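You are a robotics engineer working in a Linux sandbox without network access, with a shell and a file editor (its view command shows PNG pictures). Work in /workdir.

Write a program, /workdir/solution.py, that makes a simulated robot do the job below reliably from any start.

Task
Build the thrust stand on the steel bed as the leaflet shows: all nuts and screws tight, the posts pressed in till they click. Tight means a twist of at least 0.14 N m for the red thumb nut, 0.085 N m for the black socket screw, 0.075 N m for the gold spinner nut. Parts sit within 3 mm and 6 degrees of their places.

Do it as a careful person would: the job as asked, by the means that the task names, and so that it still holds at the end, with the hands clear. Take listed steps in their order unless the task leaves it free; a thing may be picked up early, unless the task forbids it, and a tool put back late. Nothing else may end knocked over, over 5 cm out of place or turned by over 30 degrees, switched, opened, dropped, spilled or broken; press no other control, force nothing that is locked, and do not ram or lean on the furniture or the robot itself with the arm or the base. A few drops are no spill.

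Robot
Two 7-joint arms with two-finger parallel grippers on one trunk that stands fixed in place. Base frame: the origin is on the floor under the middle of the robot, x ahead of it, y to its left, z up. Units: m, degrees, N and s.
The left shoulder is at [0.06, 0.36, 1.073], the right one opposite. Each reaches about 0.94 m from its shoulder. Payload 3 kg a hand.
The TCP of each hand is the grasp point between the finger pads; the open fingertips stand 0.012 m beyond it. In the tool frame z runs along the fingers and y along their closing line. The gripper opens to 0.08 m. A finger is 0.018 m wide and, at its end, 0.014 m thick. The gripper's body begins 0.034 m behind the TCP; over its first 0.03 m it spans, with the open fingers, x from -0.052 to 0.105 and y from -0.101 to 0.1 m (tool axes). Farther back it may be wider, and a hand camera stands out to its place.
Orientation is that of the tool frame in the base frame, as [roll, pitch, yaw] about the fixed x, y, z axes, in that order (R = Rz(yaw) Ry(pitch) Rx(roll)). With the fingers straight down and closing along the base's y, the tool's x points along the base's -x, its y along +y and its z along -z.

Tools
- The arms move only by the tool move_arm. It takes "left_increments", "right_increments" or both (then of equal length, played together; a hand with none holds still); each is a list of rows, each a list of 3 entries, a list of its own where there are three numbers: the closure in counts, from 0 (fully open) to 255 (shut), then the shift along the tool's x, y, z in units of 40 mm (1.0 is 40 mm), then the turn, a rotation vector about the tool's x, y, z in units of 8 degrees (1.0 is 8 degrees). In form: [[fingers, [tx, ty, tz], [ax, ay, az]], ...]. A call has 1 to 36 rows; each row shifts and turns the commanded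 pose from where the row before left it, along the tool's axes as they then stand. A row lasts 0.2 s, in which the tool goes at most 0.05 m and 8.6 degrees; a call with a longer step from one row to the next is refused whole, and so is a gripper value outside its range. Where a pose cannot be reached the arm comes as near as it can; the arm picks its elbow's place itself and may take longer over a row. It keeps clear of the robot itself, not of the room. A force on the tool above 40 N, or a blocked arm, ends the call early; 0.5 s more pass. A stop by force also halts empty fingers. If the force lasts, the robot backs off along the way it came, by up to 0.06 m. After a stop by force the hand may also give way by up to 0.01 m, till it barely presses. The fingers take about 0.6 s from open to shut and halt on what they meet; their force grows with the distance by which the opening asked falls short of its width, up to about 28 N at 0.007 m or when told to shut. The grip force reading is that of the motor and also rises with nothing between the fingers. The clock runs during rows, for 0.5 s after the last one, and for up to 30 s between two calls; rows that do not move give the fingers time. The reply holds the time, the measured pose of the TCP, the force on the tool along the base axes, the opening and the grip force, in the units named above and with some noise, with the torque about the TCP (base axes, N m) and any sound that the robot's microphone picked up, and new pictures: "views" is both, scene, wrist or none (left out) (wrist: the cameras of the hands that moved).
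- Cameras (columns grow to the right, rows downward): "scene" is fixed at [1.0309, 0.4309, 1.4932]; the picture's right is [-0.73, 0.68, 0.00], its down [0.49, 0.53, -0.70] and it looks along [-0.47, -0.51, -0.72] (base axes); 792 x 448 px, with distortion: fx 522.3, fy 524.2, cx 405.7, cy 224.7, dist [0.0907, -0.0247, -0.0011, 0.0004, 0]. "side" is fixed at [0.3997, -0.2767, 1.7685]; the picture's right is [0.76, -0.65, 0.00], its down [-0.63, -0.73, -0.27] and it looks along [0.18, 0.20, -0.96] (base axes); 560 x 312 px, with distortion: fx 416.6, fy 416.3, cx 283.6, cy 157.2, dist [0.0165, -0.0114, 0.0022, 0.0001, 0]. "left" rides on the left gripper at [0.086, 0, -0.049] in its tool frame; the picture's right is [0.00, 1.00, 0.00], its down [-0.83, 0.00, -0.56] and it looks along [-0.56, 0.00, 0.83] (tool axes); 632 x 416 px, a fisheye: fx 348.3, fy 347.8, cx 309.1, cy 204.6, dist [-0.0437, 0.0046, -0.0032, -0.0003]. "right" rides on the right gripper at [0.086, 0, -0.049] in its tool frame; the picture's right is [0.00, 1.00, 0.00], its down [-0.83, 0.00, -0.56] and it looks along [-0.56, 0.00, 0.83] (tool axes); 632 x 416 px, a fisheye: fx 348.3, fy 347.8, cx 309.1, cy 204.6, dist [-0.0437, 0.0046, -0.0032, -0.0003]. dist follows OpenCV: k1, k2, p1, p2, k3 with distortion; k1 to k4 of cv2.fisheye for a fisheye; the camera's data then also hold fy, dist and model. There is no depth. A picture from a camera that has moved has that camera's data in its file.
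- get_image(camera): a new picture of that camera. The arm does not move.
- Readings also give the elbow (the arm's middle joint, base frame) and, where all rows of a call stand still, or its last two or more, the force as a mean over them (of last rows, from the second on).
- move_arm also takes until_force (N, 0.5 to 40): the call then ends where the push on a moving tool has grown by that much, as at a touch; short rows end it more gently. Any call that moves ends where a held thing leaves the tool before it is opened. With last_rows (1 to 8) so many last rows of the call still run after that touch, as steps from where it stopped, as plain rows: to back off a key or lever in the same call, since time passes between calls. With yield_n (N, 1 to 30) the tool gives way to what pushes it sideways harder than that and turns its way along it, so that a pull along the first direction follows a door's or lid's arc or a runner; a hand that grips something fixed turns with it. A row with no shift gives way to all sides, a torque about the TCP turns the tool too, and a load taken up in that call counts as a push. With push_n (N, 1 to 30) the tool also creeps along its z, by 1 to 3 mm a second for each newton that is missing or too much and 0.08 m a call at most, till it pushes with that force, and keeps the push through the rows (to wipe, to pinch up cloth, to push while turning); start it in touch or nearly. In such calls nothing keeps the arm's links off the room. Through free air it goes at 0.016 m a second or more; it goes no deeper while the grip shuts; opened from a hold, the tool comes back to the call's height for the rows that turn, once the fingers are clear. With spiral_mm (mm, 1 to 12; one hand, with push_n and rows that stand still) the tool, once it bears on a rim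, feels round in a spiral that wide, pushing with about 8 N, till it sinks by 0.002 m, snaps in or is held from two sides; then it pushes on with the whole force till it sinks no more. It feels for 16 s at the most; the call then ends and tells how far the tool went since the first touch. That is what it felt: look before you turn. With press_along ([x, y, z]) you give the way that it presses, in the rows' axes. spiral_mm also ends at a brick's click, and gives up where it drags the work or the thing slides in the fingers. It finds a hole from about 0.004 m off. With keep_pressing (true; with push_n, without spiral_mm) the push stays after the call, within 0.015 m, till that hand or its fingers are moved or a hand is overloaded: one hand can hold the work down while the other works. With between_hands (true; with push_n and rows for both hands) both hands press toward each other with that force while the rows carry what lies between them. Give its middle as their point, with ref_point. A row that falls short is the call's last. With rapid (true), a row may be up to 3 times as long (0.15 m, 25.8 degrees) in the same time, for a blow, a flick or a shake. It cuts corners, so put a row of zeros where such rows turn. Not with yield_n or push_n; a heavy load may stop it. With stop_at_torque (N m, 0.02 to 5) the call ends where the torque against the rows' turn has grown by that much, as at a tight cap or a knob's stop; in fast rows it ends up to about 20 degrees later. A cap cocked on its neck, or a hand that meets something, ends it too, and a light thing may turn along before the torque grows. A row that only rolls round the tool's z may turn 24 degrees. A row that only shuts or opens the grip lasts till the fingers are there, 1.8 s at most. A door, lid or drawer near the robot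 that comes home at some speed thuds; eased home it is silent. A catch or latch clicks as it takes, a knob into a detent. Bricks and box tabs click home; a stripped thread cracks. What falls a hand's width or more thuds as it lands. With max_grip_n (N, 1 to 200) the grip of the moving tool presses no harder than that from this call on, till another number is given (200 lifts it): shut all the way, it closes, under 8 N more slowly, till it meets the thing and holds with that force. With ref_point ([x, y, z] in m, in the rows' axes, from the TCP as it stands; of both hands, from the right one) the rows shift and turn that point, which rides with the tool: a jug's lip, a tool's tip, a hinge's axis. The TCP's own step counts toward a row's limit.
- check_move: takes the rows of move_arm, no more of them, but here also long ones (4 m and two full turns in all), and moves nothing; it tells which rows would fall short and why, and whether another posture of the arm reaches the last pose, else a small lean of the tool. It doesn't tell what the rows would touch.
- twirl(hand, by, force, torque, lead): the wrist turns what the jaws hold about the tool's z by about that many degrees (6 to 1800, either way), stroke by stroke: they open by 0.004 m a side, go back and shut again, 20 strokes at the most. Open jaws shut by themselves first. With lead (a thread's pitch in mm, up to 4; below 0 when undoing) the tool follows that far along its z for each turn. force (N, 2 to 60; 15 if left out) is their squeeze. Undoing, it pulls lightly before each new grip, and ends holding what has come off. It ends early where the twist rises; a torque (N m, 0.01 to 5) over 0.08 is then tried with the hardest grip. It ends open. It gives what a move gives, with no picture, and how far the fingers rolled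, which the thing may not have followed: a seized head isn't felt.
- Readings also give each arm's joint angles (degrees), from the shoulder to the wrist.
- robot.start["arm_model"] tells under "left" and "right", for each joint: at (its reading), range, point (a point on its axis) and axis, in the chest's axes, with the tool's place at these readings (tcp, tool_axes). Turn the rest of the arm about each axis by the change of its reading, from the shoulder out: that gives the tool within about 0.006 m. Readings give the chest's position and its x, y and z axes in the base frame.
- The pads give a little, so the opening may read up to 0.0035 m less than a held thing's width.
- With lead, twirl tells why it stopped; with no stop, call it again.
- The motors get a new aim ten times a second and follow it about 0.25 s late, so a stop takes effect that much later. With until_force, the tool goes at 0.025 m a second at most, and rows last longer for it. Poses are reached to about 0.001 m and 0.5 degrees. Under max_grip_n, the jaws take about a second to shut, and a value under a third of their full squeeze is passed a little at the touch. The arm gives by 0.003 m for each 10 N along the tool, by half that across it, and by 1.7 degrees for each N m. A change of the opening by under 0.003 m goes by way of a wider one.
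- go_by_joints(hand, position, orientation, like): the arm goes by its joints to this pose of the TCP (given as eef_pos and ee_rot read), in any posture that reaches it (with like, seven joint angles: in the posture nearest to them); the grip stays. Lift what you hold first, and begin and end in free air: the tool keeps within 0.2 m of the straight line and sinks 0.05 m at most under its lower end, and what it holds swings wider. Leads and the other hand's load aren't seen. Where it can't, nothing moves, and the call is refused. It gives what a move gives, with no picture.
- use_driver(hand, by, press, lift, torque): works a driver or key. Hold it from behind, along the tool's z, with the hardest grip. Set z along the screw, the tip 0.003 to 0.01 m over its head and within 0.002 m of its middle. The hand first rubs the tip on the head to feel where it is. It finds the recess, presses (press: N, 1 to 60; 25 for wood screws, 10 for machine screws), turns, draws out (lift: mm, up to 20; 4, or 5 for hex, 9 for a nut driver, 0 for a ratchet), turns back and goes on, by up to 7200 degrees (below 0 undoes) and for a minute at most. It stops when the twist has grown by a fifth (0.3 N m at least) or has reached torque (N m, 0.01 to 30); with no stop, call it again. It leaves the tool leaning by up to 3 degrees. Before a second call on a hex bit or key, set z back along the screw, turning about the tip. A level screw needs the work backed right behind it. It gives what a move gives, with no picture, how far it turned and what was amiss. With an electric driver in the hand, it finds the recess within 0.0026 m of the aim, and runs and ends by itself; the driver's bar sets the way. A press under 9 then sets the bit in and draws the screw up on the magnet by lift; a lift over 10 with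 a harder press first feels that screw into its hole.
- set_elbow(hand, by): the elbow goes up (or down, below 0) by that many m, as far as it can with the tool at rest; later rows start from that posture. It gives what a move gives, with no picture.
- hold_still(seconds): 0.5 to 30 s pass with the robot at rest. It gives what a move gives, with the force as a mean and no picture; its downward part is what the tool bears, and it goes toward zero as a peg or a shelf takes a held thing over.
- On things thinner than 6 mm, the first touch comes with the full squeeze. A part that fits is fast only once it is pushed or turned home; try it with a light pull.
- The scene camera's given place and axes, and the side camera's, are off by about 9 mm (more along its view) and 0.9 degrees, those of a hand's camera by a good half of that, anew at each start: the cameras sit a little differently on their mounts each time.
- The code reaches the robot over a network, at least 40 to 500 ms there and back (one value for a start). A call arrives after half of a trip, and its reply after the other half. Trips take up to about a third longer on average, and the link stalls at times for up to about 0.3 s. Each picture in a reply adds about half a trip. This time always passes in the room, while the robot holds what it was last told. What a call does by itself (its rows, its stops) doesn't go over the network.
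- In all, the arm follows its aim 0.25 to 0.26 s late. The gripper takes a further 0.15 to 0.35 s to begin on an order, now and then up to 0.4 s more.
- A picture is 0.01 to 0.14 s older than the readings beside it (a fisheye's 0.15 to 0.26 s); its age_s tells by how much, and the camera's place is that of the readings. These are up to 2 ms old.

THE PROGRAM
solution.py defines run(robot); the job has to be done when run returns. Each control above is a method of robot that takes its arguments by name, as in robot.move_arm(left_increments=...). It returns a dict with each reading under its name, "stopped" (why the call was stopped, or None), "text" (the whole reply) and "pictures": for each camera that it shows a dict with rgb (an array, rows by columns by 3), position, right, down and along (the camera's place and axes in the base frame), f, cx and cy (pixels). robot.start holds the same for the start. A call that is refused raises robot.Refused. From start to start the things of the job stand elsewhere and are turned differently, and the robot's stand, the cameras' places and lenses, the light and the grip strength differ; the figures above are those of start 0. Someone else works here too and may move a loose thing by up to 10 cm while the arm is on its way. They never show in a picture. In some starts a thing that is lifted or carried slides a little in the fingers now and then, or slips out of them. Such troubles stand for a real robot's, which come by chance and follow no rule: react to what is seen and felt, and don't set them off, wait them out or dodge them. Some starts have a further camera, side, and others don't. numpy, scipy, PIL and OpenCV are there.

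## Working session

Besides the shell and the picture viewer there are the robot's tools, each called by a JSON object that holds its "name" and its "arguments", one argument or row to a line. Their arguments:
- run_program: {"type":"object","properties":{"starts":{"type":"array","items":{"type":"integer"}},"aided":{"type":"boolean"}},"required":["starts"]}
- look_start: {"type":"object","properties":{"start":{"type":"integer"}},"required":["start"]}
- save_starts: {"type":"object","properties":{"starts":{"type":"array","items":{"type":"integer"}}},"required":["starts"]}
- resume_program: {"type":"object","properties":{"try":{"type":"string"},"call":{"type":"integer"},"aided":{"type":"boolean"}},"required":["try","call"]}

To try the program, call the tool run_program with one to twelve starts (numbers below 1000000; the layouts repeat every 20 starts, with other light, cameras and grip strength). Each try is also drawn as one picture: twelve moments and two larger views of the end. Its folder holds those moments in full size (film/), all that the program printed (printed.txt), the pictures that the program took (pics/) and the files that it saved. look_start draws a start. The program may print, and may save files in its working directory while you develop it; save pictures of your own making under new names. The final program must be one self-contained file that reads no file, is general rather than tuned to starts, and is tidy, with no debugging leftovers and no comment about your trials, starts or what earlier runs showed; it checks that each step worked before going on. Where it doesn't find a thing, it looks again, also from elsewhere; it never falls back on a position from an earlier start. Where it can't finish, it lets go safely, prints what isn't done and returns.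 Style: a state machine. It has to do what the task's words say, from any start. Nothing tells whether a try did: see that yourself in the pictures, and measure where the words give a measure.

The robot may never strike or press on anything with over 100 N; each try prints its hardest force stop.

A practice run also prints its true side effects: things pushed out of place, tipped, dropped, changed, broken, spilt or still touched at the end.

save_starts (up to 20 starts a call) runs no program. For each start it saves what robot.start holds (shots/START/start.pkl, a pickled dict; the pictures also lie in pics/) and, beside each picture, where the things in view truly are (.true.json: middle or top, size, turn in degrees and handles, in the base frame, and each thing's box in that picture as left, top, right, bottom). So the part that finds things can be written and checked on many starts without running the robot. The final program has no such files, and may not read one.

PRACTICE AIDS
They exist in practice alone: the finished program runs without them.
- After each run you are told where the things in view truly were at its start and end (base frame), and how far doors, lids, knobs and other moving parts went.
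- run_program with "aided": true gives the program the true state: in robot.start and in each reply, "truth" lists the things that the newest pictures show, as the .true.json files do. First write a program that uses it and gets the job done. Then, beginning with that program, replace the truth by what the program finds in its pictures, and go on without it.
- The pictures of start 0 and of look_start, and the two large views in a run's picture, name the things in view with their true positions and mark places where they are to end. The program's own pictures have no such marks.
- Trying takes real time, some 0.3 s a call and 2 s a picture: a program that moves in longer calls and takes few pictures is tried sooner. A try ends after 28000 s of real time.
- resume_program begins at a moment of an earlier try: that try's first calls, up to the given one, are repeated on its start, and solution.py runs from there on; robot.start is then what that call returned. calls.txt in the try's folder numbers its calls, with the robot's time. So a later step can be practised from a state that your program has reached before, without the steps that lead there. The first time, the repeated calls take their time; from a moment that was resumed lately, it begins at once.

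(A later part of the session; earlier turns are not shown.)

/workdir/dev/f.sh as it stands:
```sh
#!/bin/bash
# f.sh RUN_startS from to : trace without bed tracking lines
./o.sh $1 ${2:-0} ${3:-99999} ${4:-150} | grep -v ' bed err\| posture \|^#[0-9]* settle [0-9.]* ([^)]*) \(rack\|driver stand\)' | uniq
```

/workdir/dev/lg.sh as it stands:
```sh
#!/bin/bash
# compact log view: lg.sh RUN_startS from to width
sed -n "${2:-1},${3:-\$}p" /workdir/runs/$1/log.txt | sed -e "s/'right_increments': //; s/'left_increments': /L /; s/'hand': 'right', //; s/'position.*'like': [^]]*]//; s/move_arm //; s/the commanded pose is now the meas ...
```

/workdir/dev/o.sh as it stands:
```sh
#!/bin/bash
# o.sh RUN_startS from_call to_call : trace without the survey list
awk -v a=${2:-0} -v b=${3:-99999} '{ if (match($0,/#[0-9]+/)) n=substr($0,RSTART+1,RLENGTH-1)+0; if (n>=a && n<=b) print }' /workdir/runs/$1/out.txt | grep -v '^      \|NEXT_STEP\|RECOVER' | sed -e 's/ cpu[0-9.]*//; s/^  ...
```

```bash
cd /workdir/dev; cat p4_arm.py; cat p3_vision.py
```

```text
# --------------------------------------------------------------------------
# The arms
# --------------------------------------------------------------------------

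ROW_SHIFT, ROW_TURN, MOST_ROWS = 40 * MM, 8.0, 36
SHUT = 255
LIGHT_TOUCH = 3.0
ARM_SPLAY = 0.19  # how far the tool strays outward as the arm gives under a push


class Trouble(Exception):
    """Something did not go as it should."""


class Dropped(Trouble):
    """The held thing has left the fingers."""


class ArmModel:
    """Kinematics of one arm, from the joint axes that the robot reports."""

    def __init__(self, start, side):
        model = start["arm_model"][side]
        chest = np.array(start["chest position"], float)
        self.at = np.radians(model["at"])
        self.limits = np.radians(model["range"])
        self.points = np.array(model["point"], float) + chest
        self.axes = unit(model["axis"])
        self.tool = shift(*(np.array(model["tcp"]) + chest))
        self.tool[:3, :3] = Rotation.from_matrix(np.array(model["tool_axes"]).T).as_matrix()
        self.sense = float(np.sign(self.axes[0, 2]))

    def forward(self, joints):
        """Tool poses, joint points and joint axes for rows of joint angles."""
        pose = np.tile(np.eye(4), (len(joints), 1, 1))
        points, axes = [], []
        for point, axis, angle in zip(self.points, self.axes, (joints - self.at).T):
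            points.append(pose[:, :3, :3] @ point + pose[:, :3, 3])
            axes.append(pose[:, :3, :3] @ axis)
            step = np.tile(np.eye(4), (len(joints), 1, 1))
            step[:, :3, :3] = Rotation.from_rotvec(angle[:, None] * axis).as_matrix()
            step[:, :3, 3] = point - step[:, :3, :3] @ point
            pose = pose @ step
        return pose @ self.tool, np.stack(points, 1), np.stack(axes, 1)

    def _approach(self, joints, poses, free):
        """Turns the free joints by as little as brings the tool to the poses; also tells if it gets there."""
        joints = joints.copy()
        for _ in range(20):
            tool, points, axes = self.forward(joints)
            twist = Rotation.from_matrix(poses[:, :3, :3] @ tool[:, :3, :3].transpose(0, 2, 1)).as_rotvec()
            miss = np.hstack([poses[:, :3, 3] - tool[:, :3, 3], 0.2 * twist])
            if np.abs(miss).max() < 1e-4:
                break
            slope = np.concatenate([np.cross(axes, tool[:, None, :3, 3] - points), 0.2 * axes], -1)[:, free]
            normal = slope.transpose(0, 2, 1) @ slope + 1e-5 * np.eye(6)
            step = (slope @ np.linalg.solve(normal, miss[..., None]))[..., 0]
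            joints[:, free] += step / np.maximum(1, np.abs(step).max(1, keepdims=True) / 0.4)
        return joints, np.abs(miss).max(1) < 5e-4

    def room(self, joints):
        """How many degrees the joints stay inside their limits; a nearly
        straight elbow or wrist is as bad as a limit."""
        room = np.degrees(np.minimum(joints - self.limits[:, 0], self.limits[:, 1] - joints))
        room[..., 3] = np.minimum(room[..., 3], np.degrees(joints[..., 3]) - 28)
        room[..., 5] = np.minimum(room[..., 5], np.degrees(joints[..., 5]) - 5)
        return room.min(-1)

    def solve(self, poses, swivel=0.0):
        """Joint angles for each pose, with the elbow upright or swivelled by
        so many degrees, and their room (below 0: out of reach)."""
        poses = np.asarray(poses)
        ahead = poses[:, :3, 3] - 0.3 * poses[:, :3, 2] - self.points[0]
        bearing = np.arctan2(ahead[:, 1], ahead[:, 0])
        yaw = np.arctan2(-poses[:, 0, 1], poses[:, 1, 1])
        joints = np.tile(np.radians([0.0, 25.0, 0.0, 125.0, 0.0, 40.0, 0.0]), (len(poses), 1))
        joints[:, 2], joints[:, 6] = np.radians(swivel), self.sense * (bearing - yaw)
        joints[:, 0] = self.sense * bearing - joints[:, 2]
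        joints, reached = self._approach(joints, poses, [0, 1, 3, 4, 5, 6])
        middle = self.limits.mean(1)
        joints = middle + wrap(joints - middle, 2 * math.pi)
        return joints, np.where(reached, self.room(joints), -1.0)

    def trace(self, joints, way):
        """The joint angles (poses, rows, 7) that the arm picks for itself along a way, from rows of angles."""
        passed = []
        for pose in way:
            joints, _ = self._approach(joints, pose[None], slice(None))
            passed.append(joints)
        return np.array(passed)

    def links(self, joints):
        """Points (rows, balls, points, 3) on balls that enclose the arm's links."""
        _, points, axes = self.forward(joints)
        elbow, wrist = points[:, 3], points[:, 4]
        balls = [(points[:, 2], 0.065), ((points[:, 0] + points[:, 2]) / 2, 0.065),
                 (elbow + 0.055 * axes[:, 3], 0.056), (elbow - 0.055 * axes[:, 3], 0.056),
                 (0.7 * elbow + 0.3 * wrist, 0.075), (0.35 * elbow + 0.65 * wrist, 0.06),
                 (wrist, 0.049), (wrist + 0.07 * axes[:, 5], 0.056)]
        outward = unit([way for way in itertools.product((-1, 0, 1), (-1, 0, 1), (-1, 0)) if any(way)])
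        return np.stack([centre[:, None] + radius * outward for centre, radius in balls], 1)


class Hand:
    """One arm with its gripper and camera.

    pose is the measured pose of the tool and aim the commanded one. While the
    hand holds a thing, its load, hold is that thing's pose in the tool frame.
    clicks counts the catches heard to snap in, less those heard to pop out."""

    def __init__(self, robot, side):
        self.robot, self.side = robot, side
        self.arm = ArmModel(robot.start, side)
        self.mount = np.eye(4)
        self.closure = 0
        self.load = self.hold = self.grasp = None
        self.clicks = 0
        self._read(robot.start)
        self.aim = self.pose

    def _read(self, reply):
        self.pose = shift(*reply[f"{self.side}_eef_pos"])
        self.pose[:3, :3] = Rotation.from_euler("xyz", reply[f"{self.side}_ee_rot"], degrees=True).as_matrix()
        self.joints = np.radians(reply[f"{self.side}_joint angles"])
        self.opening = reply[f"{self.side}_gripper_width"]
        self.stop = reply["stopped"] or ""
        heard = "".join(line for line in reply["text"].splitlines() if line.startswith("heard"))
        self.clicks += heard.count("snap") - heard.count("pop")

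    def _call(self, control, keeps_aim=True, **arguments):
        try:
            reply = control(**arguments)
        except self.robot.Refused as refusal:
            self.aim = self.pose
            raise Trouble(f"a move was refused: {refusal}") from refusal
        self._read(reply)
        if self.stop or not keeps_aim:
            self.aim = self.pose
        if self.load and ("left the tool" in self.stop or self.opening < 2 * MM):
            raise Dropped(f"the {self.load.kind.name} has slipped out of the fingers")
        return reply

    def _play(self, rows, **options):
        return self._call(self.robot.move_arm, **{f"{self.side}_increments": rows}, **options)

    def _rows_to(self, goal, stride):
        twist = pose_twist(inverse(self.aim) @ goal)
        count = max(1, math.ceil(np.linalg.norm(twist[:3]) / stride),
                    math.ceil(math.degrees(np.linalg.norm(twist[3:])) / ROW_TURN))
        step, spin = twist[:3] / count, twist[3:] / count
        self.aim = goal
        return [[self.closure, (Rotation.from_rotvec(-index * spin).apply(step) / ROW_SHIFT).tolist(),
                 (np.degrees(spin) / ROW_TURN).tolist()] for index in range(count)]

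    def _still_rows(self, count=1):
        return [[self.closure, [0, 0, 0], [0, 0, 0]]] * count

    def follow(self, poses, stride=ROW_SHIFT):
        """Goes through free air, in straight lines from pose to pose."""
        rows = [row for pose in poses for row in self._rows_to(pose, stride)]
        for first in range(0, len(rows), MOST_ROWS):
            self._play(rows[first:first + MOST_ROWS])
            if self.stop:
                raise Trouble(f"the {self.side} arm was stopped on its way: {self.stop}")

    def rise(self, height):
        self.follow([raised(self.aim, height)], 20 * MM)
        self.aim = self.pose

    def ease_to(self, goal, most_force):
        """Goes slowly in a straight line, unless that takes too much force; tells whether it got there."""
        self._play(self._rows_to(goal, 5 * MM), keeps_aim=False, until_force=most_force)
        return not self.stop

    def lower(self, depth, force=LIGHT_TOUCH, stride=4 * MM):
        """Goes straight down till it bears on something; tells whether it does.
        A touch counts once a second try gets no farther."""
        start, touched_at = self.aim, np.inf
        while True:
            self._play(self._rows_to(raised(start, -depth), max(stride, depth / 30)), until_force=force)
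            if "row's line" in self.stop:
                self.aim = raised(start, self.pose[2, 3] - start[2, 3])
            if not self.stop or touched_at - self.pose[2, 3] < MM:
                return bool(self.stop)
            touched_at = self.pose[2, 3]

    def push_down(self, force, inward=0.0, **options):
        """Pushes with a force; the push may slant toward the shoulder."""
        way = inward * unit((self.arm.points[0] - self.pose[:3, 3]) * (1, 1, 0)) - UP
        self._play(self._still_rows(4), keeps_aim=False, push_n=force,
                   press_along=(self.pose[:3, :3].T @ unit(way)).tolist(), **options)

    def home_in(self, goal, point=(0, 0, 0)):
        """Takes out what the arm misses a pose by, at a point of the tool frame."""
        for _ in range(4):
            about = shift(*apply(self.pose, point))
            miss = pose_twist(inverse(about) @ goal @ inverse(self.pose) @ about)
            if np.hypot(*miss[:2]) < 0.3 * MM and abs(miss[2]) < MM and np.degrees(np.abs(miss[3:]).max()) < 0.45:
                break
            self.follow([about @ twist_pose(0.75 * miss) @ inverse(about) @ self.aim])

    def take_posture(self, pose, joints):
        """Goes to a pose by the joints; the tool may swing wide on the way."""
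        angles = Rotation.from_matrix(pose[:3, :3]).as_euler("xyz", degrees=True)
        self._call(self.robot.go_by_joints, hand=self.side, position=pose[:3, 3].tolist(),
                   orientation=angles.tolist(), like=np.degrees(joints).tolist())
        self.aim = self.pose if self.stop else pose

    def ask_opening(self, width):
        self.closure = int(np.clip(round(SHUT * (1 - width / FULL_OPENING)), 0, SHUT))

    def set_opening(self, width):
        self.ask_opening(width)
        self._play(self._still_rows())

    def let_go(self, width):
        self.load = None
        self.set_opening(width)

    def look(self):
        reply = self._play(self._still_rows(), views="wrist")
        return View(reply["pictures"][self.side], self.mount, self.pose, self.opening)

    def twirl(self, degrees, lead, torque):
        """Turns what is between the fingers; tells by how much."""
        reply = self._call(self.robot.twirl, keeps_aim=False, hand=self.side, by=degrees, force=30,
                           lead=math.copysign(lead, degrees), torque=torque)
        self.ask_opening(self.opening)
        return reply["fingers rolled"]

    def work_driver(self, degrees, torque):
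        self._call(self.robot.use_driver, keeps_aim=False, hand=self.side, by=degrees,
                   press=10, lift=5, torque=torque)


# --------------------------------------------------------------------------
# Pictures
# --------------------------------------------------------------------------

def ramp(value, low, high):
    return np.clip((value - low) / (high - low), 0, 1)


def likeness(paint, rgb):
    """How well colours (0 to 255) agree with a paint, from 0 to 1."""
    colours = np.asarray(rgb, np.float32).reshape(-1, 1, 3)
    hue, saturation, value = cv2.cvtColor(colours, cv2.COLOR_RGB2HSV).reshape(-1, 3).T

    colourful = saturation * value / (value + 8)

    def tinted(middle, width, least):
        near = ramp(np.abs(wrap(hue - middle)), width + 8, width)
        return near * ramp(colourful, least - 0.12, least)

    agreement = {
        "black": lambda: ramp(value, 65, 38) * ramp(colourful, 0.42, 0.26),
        "silver": lambda: ramp(colourful, 0.35, 0.2) * ramp(value, 14, 30),
        "white": lambda: ramp(colourful, 0.3, 0.2) * ramp(value, 35, 65),
        "red": lambda: tinted(1, 7, 0.5),
        "rose": lambda: tinted(1, 10, 0.26),
        "orange": lambda: tinted(16, 12, 0.55),
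        "wood": lambda: tinted(33, 12, 0.35),
        "brass": lambda: tinted(58, 22, 0.45) * ramp(saturation + hue / 150, 0.82, 0.94),
        "green": lambda: tinted(132, 30, 0.26),
        "steel": lambda: tinted(212, 18, 0.35),
        "blue": lambda: tinted(222, 14, 0.62),
        "pink": lambda: tinted(332, 18, 0.45),
    }[paint]()
    return agreement.reshape(np.shape(rgb)[:-1])


def contrast(step, mean):
    """A colour step relative to the colour about it, with brightness played
    down so that shadows count for little."""
    size = np.linalg.norm(mean, axis=-1, keepdims=True) + 1e-6
    shade = (step * mean).sum(-1, keepdims=True) * mean / size ** 2
    return (step - 0.6 * shade) / (size + 34)


def saturate(strength):
    return strength ** 4 / (strength ** 4 + 0.04 ** 4)


def edge_field(image):
    """Edges as complex numbers: size from 0 to 1, angle twice that of the normal."""
    mean = cv2.GaussianBlur(image, (0, 0), 2.0)
    across = contrast(cv2.Sobel(image, -1, 1, 0, scale=0.25), mean)
    down = contrast(cv2.Sobel(image, -1, 0, 1, scale=0.25), mean)
    field = ((across + 1j * down) ** 2).sum(-1)
    return (field / (np.abs(field) + 0.05 ** 2)).astype(np.complex64)


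class View:
    """A picture of a hand's fisheye camera. The mount, shared by all views of
    that camera, tells how the camera really sits relative to its given pose."""

    def __init__(self, picture, mount, tool, opening):
        self.focus = np.array([picture["f"], picture["fy"]])
        self.middle = np.array([picture["cx"], picture["cy"]])
        self.rgb = np.asarray(picture["rgb"], np.float32)
        self.rgb = np.maximum(self.rgb - 0.88 * self._haze(), 0)
        self.lens = np.append(np.array(picture["dist"], float)[::-1], 1.0)
        self.given = shift(*picture["position"])
        axes = np.array([picture["right"], picture["down"], picture["along"]]).T
        self.given[:3, :3] = Rotation.from_matrix(axes).as_matrix()
        self.mount, self.tool = mount, tool
        self.fingers = fingers(opening)

    def _haze(self):
        """The grey that the lens lays over the whole picture, read from its darkest spots."""
        pixels = np.moveaxis(np.indices(self.rgb.shape[1::-1]), 0, -1).swapaxes(0, 1)
        smooth = cv2.GaussianBlur(self.rgb, (0, 0), 1.5)
        return np.float32(np.percentile(smooth[self.holds(pixels)].min(-1), 0.3))

    @property
    def pose(self):
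        return self.given @ self.mount

    def project(self, points):
        pose = self.pose
        seen = (points - pose[:3, 3]) @ pose[:3, :3]
< truncated lines 324-350 >
...cal_eye)
            near = np.flatnonzero(seen & (np.linalg.norm(miss, axis=1) < shape.radius))
            if len(near):
                seen[near] = ~shape.shades(local[near], local_eye)
        return seen


def sample(image, pixels):
    return cv2.remap(image, pixels.astype(np.float32), None, cv2.INTER_LINEAR,
                     borderMode=cv2.BORDER_REPLICATE)


# --------------------------------------------------------------------------
# Fitting a shape to pictures
# --------------------------------------------------------------------------

def twist_pose(twist):
    pose = shift(*twist[:3])
    pose[:3, :3] = Rotation.from_rotvec(twist[3:]).as_matrix()
    return pose


def pose_twist(pose):
    return np.append(pose[:3, 3], Rotation.from_matrix(pose[:3, :3]).as_rotvec())


def spread(x=0.0, y=0.0, z=0.0, roll=0.0, pitch=0.0, yaw=0.0):
    """Uncertainty of a pose, from millimetres and degrees."""
    return np.append(np.array([x, y, z]) * MM, np.radians([roll, pitch, yaw])) + 1e-7


class Outline:
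    """The edge points of a shape that a view shows."""

    def __init__(self, shape, pose, view, blockers=(), marks_only=False):
        to_eye = unit(apply(inverse(pose), view.pose[:3, 3]) - shape.points)
        facing = (shape.faces * to_eye[:, None]).sum(-1)
        rim = facing[:, 0] * facing[:, 1] < 0
        crease = shape.sharp & (facing.min(1) > 0.15)
        chosen = np.flatnonzero(crease & shape.marked if marks_only else rim | crease)
        chosen = chosen[view.sees(apply(pose, shape.points[chosen]), [(shape, pose), *blockers])]
        self.view = view
        self.local, self.along = shape.points[chosen], shape.along[chosen]
        self.weights = np.where(rim | shape.marked, 1.0, 0.4)[chosen]
        self.place(pose)

    def place(self, pose):
        self.points = apply(pose, self.local)
        self.pixels = self.view.project(self.points)
        nudged = self.view.project(self.points[:, None] + 1e-5 * np.eye(3))
        self.slopes = (nudged - self.pixels[:, None]) / 1e-5
        self.tangents = unit(((self.along @ pose[:3, :3].T)[..., None] * self.slopes).sum(1))
        self.normals = self.tangents[:, ::-1] * [1, -1]

    def motion(self, frame):
        """Pixel motion (points, 6, 2) for a small twist of the shape in a frame."""
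        slopes = self.slopes.swapaxes(1, 2)
        turning = np.cross((self.points - frame[:3, 3])[:, None], slopes)
        return np.concatenate([slopes @ frame[:3, :3], turning @ frame[:3, :3]], -1).swapaxes(1, 2)

    def match(self, reach):
        """Offset, along each normal, of the best edge within about so many
        pixels, and how clear that edge is."""
        steps = np.arange(-2 * reach - 1.5, 2 * reach + 1.51, 0.5)
        line = self.pixels[:, None] + steps[:, None] * self.normals[:, None]
        image = self.view.rgb
        colours = sum(sample(image, line + side * self.tangents[:, None]) for side in (-1, 0, 1)) / 3
        strength = np.linalg.norm(contrast(colours[:, 4:] - colours[:, :-4],
                                           colours.mean(1, keepdims=True)), axis=-1)
        before, here, after = strength[:, :-2], strength[:, 1:-1], strength[:, 2:]
        peak = (here >= before) & (here > after)
        offsets = steps[3:-3] + 0.25 * (before - after) / np.minimum(before + after - 2 * here, -1e-9)
        merit = np.where(peak, np.sqrt(here) * saturate(here) * np.exp(-0.5 * (offsets / reach) ** 2), 0)
        best = np.arange(len(merit)), merit.argmax(1)
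        return np.where(peak[best], offsets[best], 0), np.where(peak[best], saturate(here[best]), 0)


def outlines(shape, pose, views, blockers, marks_only=False):
    found = [Outline(shape, pose, view, blockers, marks_only) for view in views]
    return [outline for outline in found if len(outline.points) >= 8]


def search(shape, pose, views, frame, span, blockers=()):
    """The best pose on a grid of twists, within a span about the given one."""
    lines = outlines(shape, pose, views, blockers)
    if not lines:
        return pose
    motions = [line.motion(frame) for line in lines]
    pixels = span * np.linalg.norm(np.vstack(motions), axis=-1).mean(0)
    for stride in np.arange(1.5, 12, 0.25):
        halves = np.round(pixels / stride).astype(int)
        if np.prod(2 * halves + 1) < 6000:
            break
    axes = [np.linspace(-1, 1, 2 * half + 1) * width * (half > 0) for half, width in zip(halves, span)]
    twists = np.stack(np.meshgrid(*axes, indexing="ij"), -1).reshape(-1, 6)
    total, count = np.zeros(len(twists)), 0
    for line, motion in zip(lines, motions):
        field = edge_field(line.view.rgb)
        field = cv2.GaussianBlur(np.dstack([field.real, field.imag]), (0, 0), stride / 2)
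        few = slice(None, None, len(motion) // 120 + 1)
        found = sample(field, line.pixels[few, None] + twists @ motion[few])
        angles = 2 * np.arctan2(line.normals[few, 1], line.normals[few, 0])
        wanted = np.stack([np.cos(angles), np.sin(angles)], -1)[:, None]
        total += line.weights[few] @ np.maximum((found * wanted).sum(-1), 0)
        count += line.weights[few].sum()
    best = twists[np.argmax(total / count * (1 - 0.08 * ((twists / span) ** 2).sum(1)))]
    return frame @ twist_pose(best) @ inverse(frame) @ pose


def refine(shape, pose, views, frame, doubt, blockers=(), reaches=(3, 2, 1.5, 1, 1),
           marks_only=False, mount_doubt=None):
    """Moves the pose, and with mount_doubt also the views' mount, till the
    shape's edges lie on those in the pictures."""
    mount = views[0].mount
    stiffness = np.append(doubt, spread() if mount_doubt is None else mount_doubt) ** -2.0
    twist, start = np.zeros(6), inverse(frame) @ pose
    for index, reach in enumerate(reaches):
        if index % 3 == 0:
            lines = outlines(shape, pose, views, blockers, marks_only)
        if not lines:
            break
        rows, offsets, weights = [], [], []
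        for line in lines:
            line.place(pose)
            offset, clearness = line.match(reach)
            motion = np.hstack([line.motion(frame @ shift(*twist[:3])), -line.motion(line.view.pose)])
            rows.append((motion * line.normals[:, None]).sum(-1))
            offsets.append(offset)
            weights.append(clearness * line.weights)
        rows, offsets, weights = np.vstack(rows), np.hstack(offsets), np.hstack(weights)
        drift = np.append(twist, 0 * twist if mount_doubt is None else pose_twist(mount))
        step = np.zeros(12)
        for _ in range(4):
            trust = 0.5 * weights / (1 + ((offsets - rows @ step) / (0.5 * reach)) ** 2) ** 2
            step = np.linalg.solve(rows.T * trust @ rows + np.diag(stiffness),
                                   rows.T @ (trust * offsets) - stiffness * drift)
        twist += step[:6]
        pose = frame @ twist_pose(twist) @ start
        if mount_doubt is not None:
            mount[:] = mount @ twist_pose(step[6:])
    return pose


def agreement(shape, pose, views, blockers=()):
    """The share of the shape's edges, and of its worst paint, that the views bear out."""
    hits, edges, painted = 0.0, 0.0, {}
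    for line in outlines(shape, pose, views, blockers):
        offsets, clearness = line.match(1.0)
        hits += line.weights @ (clearness * np.exp(-0.5 * (offsets / 0.9) ** 2))
        edges += line.weights.sum()
        to_eye = unit(apply(inverse(pose), line.view.pose[:3, 3]) - shape.skin)
        chosen = np.flatnonzero(((shape.skin_normals * to_eye).sum(1) > 0.3) & (shape.paints != ""))
        chosen = chosen[line.view.sees(apply(pose, shape.skin[chosen]), [(shape, pose), *blockers])]
        for paint in set(shape.paints[chosen]):
            pixels = line.view.project(apply(pose, shape.skin[chosen[shape.paints[chosen] == paint]]))
            painted.setdefault(paint, []).extend(likeness(paint, line.view.colours(pixels[None])[0]))
    shares = [np.mean(painted[paint]) if len(painted.get(paint, ())) >= 6 else 0.4
              for paint in set(shape.paints) - {""}]
    return hits / max(edges, 12), float(min(shares, default=1.0))


def share_in_sight(shape, pose, views, blockers):
    """How much of the shape's outline the blockers leave to be seen."""
    seen, whole = (sum(len(line.points) for line in outlines(shape, pose, views, others))
                   for others in (blockers, ()))
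    return seen / max(whole, 1)


def nearest_views(point, views, count=3):
    showing = [view for view in views if view.sees(point[None], ())[0]]
    return sorted(showing, key=lambda view: np.linalg.norm(view.pose[:3, 3] - point))[:count]


# --------------------------------------------------------------------------
# Searching the bench
# --------------------------------------------------------------------------

class TopView:
    """Several views laid over each other in one level plane; rows run along y."""

    def __init__(self, views, area, height, step):
        self.step = step
        self.xs, self.ys = (np.arange(low, high, step) for low, high in area)
        grid = np.stack(np.broadcast_arrays(self.xs[None], self.ys[:, None], height), -1)
        self.layers, self.weights = [], []
        for view in views:
            pixels = view.project(grid)
            rise = max(view.pose[2, 3] - height, 20 * MM)
            sharpness = (rise / np.linalg.norm(grid - view.pose[:3, 3], axis=-1)) ** 6 / rise ** 2
            smooth = cv2.GaussianBlur(view.rgb, (0, 0), 0.35 * step * view.focus[0] / rise)
            self.layers.append(sample(smooth, pixels))
            self.weights.append(sharpness * view.holds(pixels) * view.clear_of_fingers(pixels))
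        self.weights = (self.weights / (np.sum(self.weights, 0) + 1e-3)).astype(np.float32)

    def blend(self, measure):
        return sum(weight * measure(layer) for layer, weight in zip(self.layers, self.weights))

    def paint(self, name):
        return self.blend(lambda layer: likeness(name, layer)).astype(np.float32)


def likely_spots(shape, rest, level, yaws, views, area, count):
    """Poses (the rest pose, shifted and turned) that make the shape's outline at
    a level, and its main paint, agree best with the views."""
    step = float(np.clip(shape.radius / 28, 1.5 * MM, 5 * MM))
    margin = shape.radius + 15 * MM
    top = TopView(views, [(low - margin, high + margin) for low, high in area], level, step)
    above = apply(inverse(rest), [0, 0, 10.0])
    facing = shape.faces @ unit(above)
    points, skin = apply(rest, shape.points), apply(rest, shape.skin)
    shown = ((facing.max(1) > 0.01) & (shape.sharp | (facing.min(1) <= 0.01))
             & (np.abs(points[:, 2] - level) < 9 * MM) & ~shape.shades(shape.points, above))
    if not shown.any():
        return []
    names, counts = np.unique(shape.paints[shape.paints != ""], return_counts=True)
    paint = names[counts.argmax()] if len(names) else None
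    painted = (shape.paints == paint) & (np.abs(skin[:, 2] - level) < 25 * MM) & ~shape.shades(shape.skin, above)
    edges = cv2.GaussianBlur(top.blend(edge_field).view(np.float32).reshape(len(top.ys), -1, 2), (0, 0), 0.7)
    maps = [edges[..., 0], edges[..., 1]] + ([top.paint(paint)] if painted.any() else [])
    half = int(np.linalg.norm(skin[:, :2], axis=1).max() / step) + 6

    def stamp(spots, values, yaw):
        kernel = np.zeros((2 * half + 1, 2 * half + 1), np.float32)
        columns, rows = (np.round(apply(turn("z", yaw), spots)[:, :2] / step).astype(int) + half).T
        np.add.at(kernel, (rows, columns), values)
        return kernel

    best, best_yaw = np.full(maps[0].shape, -1.0), np.zeros(maps[0].shape)
    for yaw in yaws:
        along = shape.along[shown] @ (turn("z", yaw) @ rest)[:2, :3].T
        wanted = -(along[:, 0] + 1j * along[:, 1]) ** 2 / shown.sum()
        kernels = [stamp(points[shown], wanted.real, yaw), stamp(points[shown], wanted.imag, yaw)]
        inside, whole = stamp(skin[painted], 1, yaw) > 0, np.uint8(stamp(skin, 1, yaw) > 0)
        around = cv2.dilate(whole, np.ones((9, 9))) - cv2.dilate(whole, np.ones((5, 5)))
        kernels.append(np.float32(0.5 * inside / max(inside.sum(), 1) - 0.4 * around / around.sum()))
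        response = sum(cv2.filter2D(image, -1, kernel, borderType=cv2.BORDER_CONSTANT)
                       for image, kernel in zip(maps, kernels))
        best_yaw[response > best] = yaw
        best = np.maximum(best, response)
    within_x, within_y = ((low <= line) & (line <= high) for line, (low, high) in zip((top.xs, top.ys), area))
    rows, columns = np.nonzero((best >= cv2.dilate(best, np.ones((9, 9)))) & within_x & within_y[:, None])
    order = np.argsort(-best[rows, columns])[:count]
    return [flat(top.xs[column], top.ys[row], 0, best_yaw[row, column]) @ rest
            for row, column in zip(rows[order], columns[order])]


def upright_frame(shape, pose):
    return shift(*apply(pose, shape.centre))


def merit(shape, pose, views, blockers=()):
    edges, paint = agreement(shape, pose, views, blockers)
    return edges * (0.4 + 0.6 * min(1.0, paint / 0.5))


def settle_on(kind, pose, views, blockers, span_mm):
    """Fits a thing that lies at a known height near the given pose; gives its merit and pose."""
    shape = kind.shape
    turns = kind.period > 0 or 30 < lean_of(pose) < 150
    span_degrees = min(12.0, math.degrees(span_mm * MM / shape.radius)) * turns
    pose = search(shape, pose, views, upright_frame(shape, pose),
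                  spread(span_mm, span_mm, yaw=span_degrees), blockers)
    pose = refine(shape, pose, views, upright_frame(shape, pose), spread(3, 3, yaw=5 * turns), blockers)
    return merit(shape, pose, views, blockers), pose


def fit_within(shape, pose, views, blockers, pivot, span, doubt):
    """Searches and refines a pose, turning the shape about a point of its own."""
    pose = search(shape, pose, views, shift(*apply(pose, pivot)), span, blockers)
    pose = refine(shape, pose, views, shift(*apply(pose, pivot)), doubt, blockers)
    return merit(shape, pose, views, blockers), pose


def fit_in_fingers(shape, pose, view, contact):
    """Fits a held thing, which may have slid down or swung between the pads."""
    line = view.tool[:3, 1]
    frame = shift(*apply(view.tool, contact))
    frame[:3, :3] = np.stack([unit(np.cross(line, UP)), line, unit(UP - line[2] * line)], 1)
    steady = refine(shape, pose, [view], frame, spread(0.5, 0.3, 0.7, 0.3, 0.7, 0.5))
    fits = [(merit(shape, steady, [view]) + 0.06, steady)]
    for slide in (0, 7, 14, 21):
        slid = frame @ shift(z=-slide * MM) @ inverse(frame) @ pose
        slid = search(shape, slid, [view], frame, spread(2.5, 0, 4, 0, min(12, 0.25 / shape.radius)))
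        slid = refine(shape, slid, [view], frame, spread(1, 0.3, 2, 0.3, 3, 0.5))
        fits.append((merit(shape, slid, [view]) - 0.002 * slide, slid))
    return best_of(fits)


def best_of(fits):
    return max(fits, key=lambda fit: fit[0], default=(0.0, None))
```

```bash
cd /workdir/dev; ./lg.sh 020_start75 606 660 260; ./f.sh 020_start75 692 760 200
```

```text
#606 {1 rows g190,views: wrist} t1897.9 p[0.6253,0.1393,0.8245] r[180.0,-0.1,-124.2] F[0.7,0.1,0.4] w0.0205 gf0.1  
#607 {9 rows g190} t1900.7 p[0.698,0.0302,0.824] r[179.7,0.0,-169.2] F[0.7,0.0,0.8] w0.0205 gf0.1  
#608 {1 rows g190,views: wrist} t1901.6 p[0.6979,0.0304,0.8241] r[179.8,0.0,-169.1] F[0.0,-0.4,-0.6] w0.0205 gf0.2  
#609 {1 rows g190} t1902.8 p[0.6979,0.0304,0.8241] r[179.8,0.0,-169.1] F[0.0,-0.7,0.4] w0.0205 gf0.0  
#610 {12 rows g190,until_force: 3.0} t1905.9 p[0.6974,0.0314,0.7798] r[179.8,0.1,-169.1] F[-0.4,-0.2,0.1] w0.0205 gf0.1  
#611 {1 rows g190} t1906.8 p[0.6979,0.0307,0.78] r[180.0,0.3,-168.8] F[-0.4,0.2,0.6] w0.0205 gf0.1  
#612 {1 rows g190} t1907.7 p[0.6981,0.0306,0.7786] r[-179.7,-0.2,-168.8] F[-0.6,0.6,0.3] w0.0205 gf0.0  
#613 {1 rows g190} t1908.6 p[0.6985,0.0317,0.7797] r[-180.0,0.2,-169.4] F[1.5,1.1,-0.4] w0.0205 gf0.0  
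#614 {1 rows g190} t1909.5 p[0.698,0.0311,0.7799] r[179.6,-0.1,-168.8] F[1.4,0.3,-0.5] w0.0205 gf0.0  
#615 {7 rows g190,until_force: 3.0} t1911.6 p[0.6989,0.0305,0.7558] r[179.6,-0.1,-168.8] F[0.3,-0.3,1.1] w0.0205 gf0.0  
#616 {1 rows g255} t1912.9 p[0.6991,0.0306,0.7563] r[179.9,-0.4,-168.8] F[0.0,-0.2,1.0] w0.0036 gf31.5  
#617 {10 rows g255,until_force: 14} t1915.6 p[0.6986,0.0309,0.7989] r[180.0,-0.5,-168.8] F[1.1,0.2,-0.6] w0.0036 gf30.7  
#618 {1 rows g255,views: wrist} t1916.5 p[0.6986,0.031,0.7991] r[180.0,-0.5,-168.8] F[-1.0,-0.9,-0.1] w0.0036 gf31.1  
#619 {22 rows g255} t1922.0 p[0.6845,-0.2284,0.8683] r[-179.7,-0.3,-134.6] F[0.7,0.2,-0.5] w0.0036 gf31.0  
#620 {1 rows g255,views: wrist} t1922.9 p[0.6844,-0.2283,0.8683] r[-179.7,-0.3,-134.6] F[0.1,0.2,-0.5] w0.0036 gf30.6  
#621 {1 rows g255} t1924.3 p[0.6835,-0.2276,0.8682] r[-179.7,-0.3,-134.6] F[-0.1,-0.2,-1.1] w0.0036 gf30.6  
#622 {1 rows g255} t1925.2 p[0.6842,-0.227,0.8694] r[-179.7,-0.3,-134.1] F[0.4,0.1,-0.2] w0.0036 gf30.8  
#623 {1 rows g255} t1926.1 p[0.6858,-0.2271,0.8691] r[179.8,-0.4,-134.1] F[-1.0,-0.3,-1.3] w0.0036 gf30.9  
#624 {1 rows g255} t1927.0 p[0.685,-0.2262,0.869] r[179.9,-0.9,-134.1] F[0.0,-0.6,-0.4] w0.0036 gf31.5  
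#625 {1 rows g255} t1928.0 p[0.6841,-0.2272,0.8698] r[179.9,-0.4,-134.6] F[-0.6,-0.6,-0.8] w0.0036 gf31.0  
#626 {9 rows g255,until_force: 3.0} t1930.5 p[0.6848,-0.2274,0.8377] r[179.9,-0.4,-134.6] F[-0.4,-0.2,-0.6] w0.0036 gf31.3  
#627 {1 rows g255} t1931.4 p[0.685,-0.2261,0.8379] r[-179.5,-0.3,-134.1] F[-0.1,0.3,-1.1] w0.0036 gf31.2  
#628 {1 rows g255} t1932.3 p[0.6845,-0.2268,0.8365] r[180.0,-0.9,-134.6] F[0.1,-0.1,-0.2] w0.0036 gf31.4  
#629 {1 rows g255} t1933.2 p[0.6846,-0.2272,0.8374] r[-180.0,-0.4,-134.1] F[0.1,0.2,-1.2] w0.0036 gf30.7  
#630 {1 rows g255} t1934.1 p[0.6846,-0.2274,0.8374] r[-180.0,-0.4,-134.1] F[-0.1,0.6,-0.1] w0.0036 gf30.9  
#631 {7 rows g255,until_force: 3.0} t1935.5 p[0.6849,-0.2272,0.8346] r[-180.0,-0.4,-134.1] F[-0.1,0.7,-0.5] w0.0036 gf31.2 STOP stopped in row 4: TOUCH
#632 {5 rows g255,until_force: 3.0} t1936.8 p[0.685,-0.2272,0.8344] r[-180.0,-0.4,-134.1] F[0.0,0.5,0.1] w0.0036 gf31.2 STOP stopped in row 3: TOUCH
#633 {4 rows g255,push_n: 7,,spiral_mm: 3} t1940.6 p[0.6874,-0.2271,0.8255] r[177.0,2.2,-133.7] F[-0.4,-0.1,0.6] w0.0036 gf30.9 STOP stopped in row 4: it sank and bears again,or is held from two sides;  the right tool went since the first touch: [0.0021,-0.000
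#634 {4 rows g255,push_n: 6,} t1942.1 p[0.6878,-0.2273,0.8253] r[176.9,2.2,-133.7] F[-1.0,-0.6,5.1] w0.0036 gf31.2  heard: snap,snap
#635 {1 rows g255,views: wrist} t1943.0 p[0.6878,-0.2273,0.8253] r[176.9,2.2,-133.7] F[-0.6,-1.3,6.2] w0.0036 gf30.8  
#636 {3 rows g255} t1944.8 p[0.6878,-0.2271,0.8734] r[177.0,2.1,-133.8] F[1.0,0.8,-0.1] w0.0036 gf30.9  heard: pop
#637 {22 rows g255} t1950.2 p[0.5642,-0.1913,0.8675] r[-179.7,-1.4,105.0] F[0.2,-0.5,-0.1] w0.0036 gf31.2  
#638 {1 rows g255,views: wrist} t1951.1 p[0.5642,-0.1912,0.8674] r[-179.7,-1.5,105.0] F[0.3,-0.3,-1.3] w0.0036 gf30.5  
#639 {1 rows g255} t1952.4 p[0.5648,-0.1902,0.8671] r[179.9,-1.7,105.6] F[0.5,-0.2,-0.9] w0.0036 gf31.0  
#640 {1 rows g255} t1953.3 p[0.5654,-0.1897,0.869] r[-180.0,-1.7,105.5] F[-1.3,-0.1,-0.4] w0.0036 gf31.2  
#641 {8 rows g255,until_force: 3.0} t1955.7 p[0.5651,-0.1894,0.8382] r[-180.0,-1.7,105.5] F[0.1,-0.6,1.4] w0.0036 gf31.0  
#642 {1 rows g255} t1956.6 p[0.5657,-0.1899,0.8372] r[-179.7,-2.2,105.5] F[0.2,-0.3,0.0] w0.0036 gf30.6  
#643 {6 rows g255,until_force: 3.0} t1958.1 p[0.5663,-0.1901,0.8343] r[-179.8,-1.9,105.5] F[0.6,0.3,0.8] w0.0036 gf31.4 STOP stopped in row 4: TOUCH| stopped in row 4: TOUCH; the commanded pose now lies on the rows line,as far along as the tool got
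#644 {4 rows g255,until_force: 3.0} t1959.2 p[0.5664,-0.1902,0.8342] r[-179.8,-1.8,105.6] F[0.7,1.1,0.9] w0.0036 gf31.2 STOP stopped in row 2: TOUCH| stopped in row 2: TOUCH; the commanded pose now lies on the rows line,as far along as the tool got
#645 {4 rows g255,push_n: 7,,spiral_mm: 4} t1961.5 p[0.5658,-0.1909,0.8339] r[179.7,-2.0,105.4] F[-0.1,0.1,0.3] w0.0036 gf31.0 STOP stopped in row 4: it sank and bears again,or is held from two sides;  the right tool went since the first touch: [-0.0008,-0.000
#646 {1 rows g255,views: wrist} t1962.4 p[0.5659,-0.191,0.8339] r[179.7,-1.9,105.4] F[-0.3,-0.3,0.2] w0.0036 gf31.1  
#647 {3 rows g255} t1964.2 p[0.5644,-0.1913,0.8838] r[179.7,-2.0,105.4] F[-0.5,0.3,0.7] w0.0036 gf30.7  
#648 {4 rows g255} t1965.7 p[0.5665,-0.1906,0.8693] r[-179.6,-2.2,105.4] F[-0.2,-0.2,0.2] w0.0036 gf30.8  
#649 {1 rows g255,views: wrist} t1966.6 p[0.5665,-0.1906,0.8693] r[-179.6,-2.2,105.4] F[-0.6,-0.4,-0.5] w0.0036 gf30.7  
#650 {1 rows g255} t1968.0 p[0.5663,-0.1907,0.8691] r[-179.8,-1.8,105.4] F[-0.1,-1.2,-0.9] w0.0036 gf30.7  
#651 {1 rows g255} t1968.9 p[0.5663,-0.1889,0.869] r[-179.8,-1.8,105.4] F[0.9,-0.5,-0.6] w0.0036 gf31.0  
#652 {1 rows g255} t1969.8 p[0.5664,-0.189,0.869] r[-179.8,-1.8,105.4] F[0.4,0.1,-0.9] w0.0036 gf31.2  
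#653 {1 rows g255} t1970.7 p[0.5671,-0.1898,0.8691] r[-179.8,-1.8,105.4] F[0.2,0.7,0.6] w0.0036 gf31.1  
#654 {1 rows g255} t1971.6 p[0.5661,-0.1891,0.8689] r[-179.8,-1.8,105.4] F[0.3,-1.1,0.8] w0.0036 gf31.2  
#655 {8 rows g255,until_force: 3.0} t1973.9 p[0.5665,-0.1889,0.8366] r[-179.8,-1.8,105.4] F[-0.3,-0.1,-1.1] w0.0036 gf30.8  
#656 {1 rows g255} t1974.8 p[0.5658,-0.1898,0.8377] r[-179.8,-1.8,105.4] F[0.1,-0.7,0.4] w0.0036 gf30.9  
#657 {7 rows g255,until_force: 3.0} t1976.4 p[0.5668,-0.1897,0.8342] r[-180.0,-1.7,105.4] F[-0.5,0.5,1.8] w0.0036 gf31.0 STOP stopped in row 4: TOUCH| stopped in row 4: TOUCH; the commanded pose now lies on the rows line,as far along as the tool got
#658 {5 rows g255,until_force: 3.0} t1977.6 p[0.5658,-0.1903,0.8341] r[179.7,-1.8,105.4] F[-0.4,0.2,0.8] w0.0036 gf30.5 STOP stopped in row 3: TOUCH
#659 {4 rows g255,push_n: 7,,spiral_mm: 5} t1980.4 p[0.5665,-0.188,0.8336] r[179.4,-1.8,105.5] F[0.3,0.0,-0.1] w0.0036 gf30.5 STOP stopped in row 4: it sank and bears again,or is held from two sides;  the right tool went since the first touch: [0.0005,0.0021,-
#660 {1 rows g255,views: wrist} t1981.3 p[0.5665,-0.1881,0.8336] r[179.4,-1.8,105.5] F[0.7,-0.9,0.3] w0.0036 gf30.9  
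#692 candidates 0.76(637.6,-175.7,813.7 y-92.1 l5.4) 0.40(636.4,-175.6,809.2 y-91.2 l2.2) 0.38(636.4,-174.9,811.7 y-92.7 l3.9)
#692 examine (637.6,-175.7,813.7 y-92.1 l5.4) guard ring err(-0.4,-0.3,-0.4) yaw-0.1 tl6
#692 t2046 GRIP guard ring sb4.0
grasp right tool(599.7,-237.3,822.9 y148.0 l5.4) [0. 0. 4.] open20
#694 settle 0.78 (637.7,-175.9,813.7 y-92.4 l5.4) guard ring err(-0.4,-0.5,-0.4) yaw-0.4 tl6
grasp right tool(599.4,-237.3,822.9 y147.7 l5.4) [0. 0. 4.] open20
#701 in hand 0.55 moved(0.0,-0.1,-0.5) turned 0.2 guard ring err(0.4,0.8,-1.1) yaw0.3 tl5
#701 t2065 CARRY guard ring sb4.0
#703 in hand 0.66 moved(-0.1,-0.2,-0.1) turned 0.2 guard ring err(-0.3,0.8,-1.1) yaw-0.6 tl1
#703 t2068 SET_IN guard ring sb4.0
#715 t2083 CHECK guard ring sb4.0
#716 holder 0.86 (635.5,-175.3,804.8 y-90.3 l0.4) rel (0.5,0.0,-0.2 y-0.0 l0.4) guard ring err(-0.6,0.1,-1.2) yaw-0.3 tl0
#716 t2084 PRESS guard ring sb4.0
#736 t2115 CHECK guard ring sb5.0
#737 holder 0.89 (635.1,-175.1,805.0 y-90.2 l0.2) rel (0.4,-0.4,-0.0 y0.1 l0.2) guard ring err(-0.0,0.2,-1.0) yaw-0.2 tl0
#737 t2116 INSPECT guard ring sb5.0
swing 0.4 propeller err(-1.1,0.4,-1.3) yaw0.2 tl0
#741 holder 0.83 (635.3,-175.4,805.5 y-90.2 l0.1) rel (0.6,-0.2,0.5 y0.1 l0.1) guard ring err(0.1,0.0,-0.5) yaw-0.2 tl0
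END t2133
```

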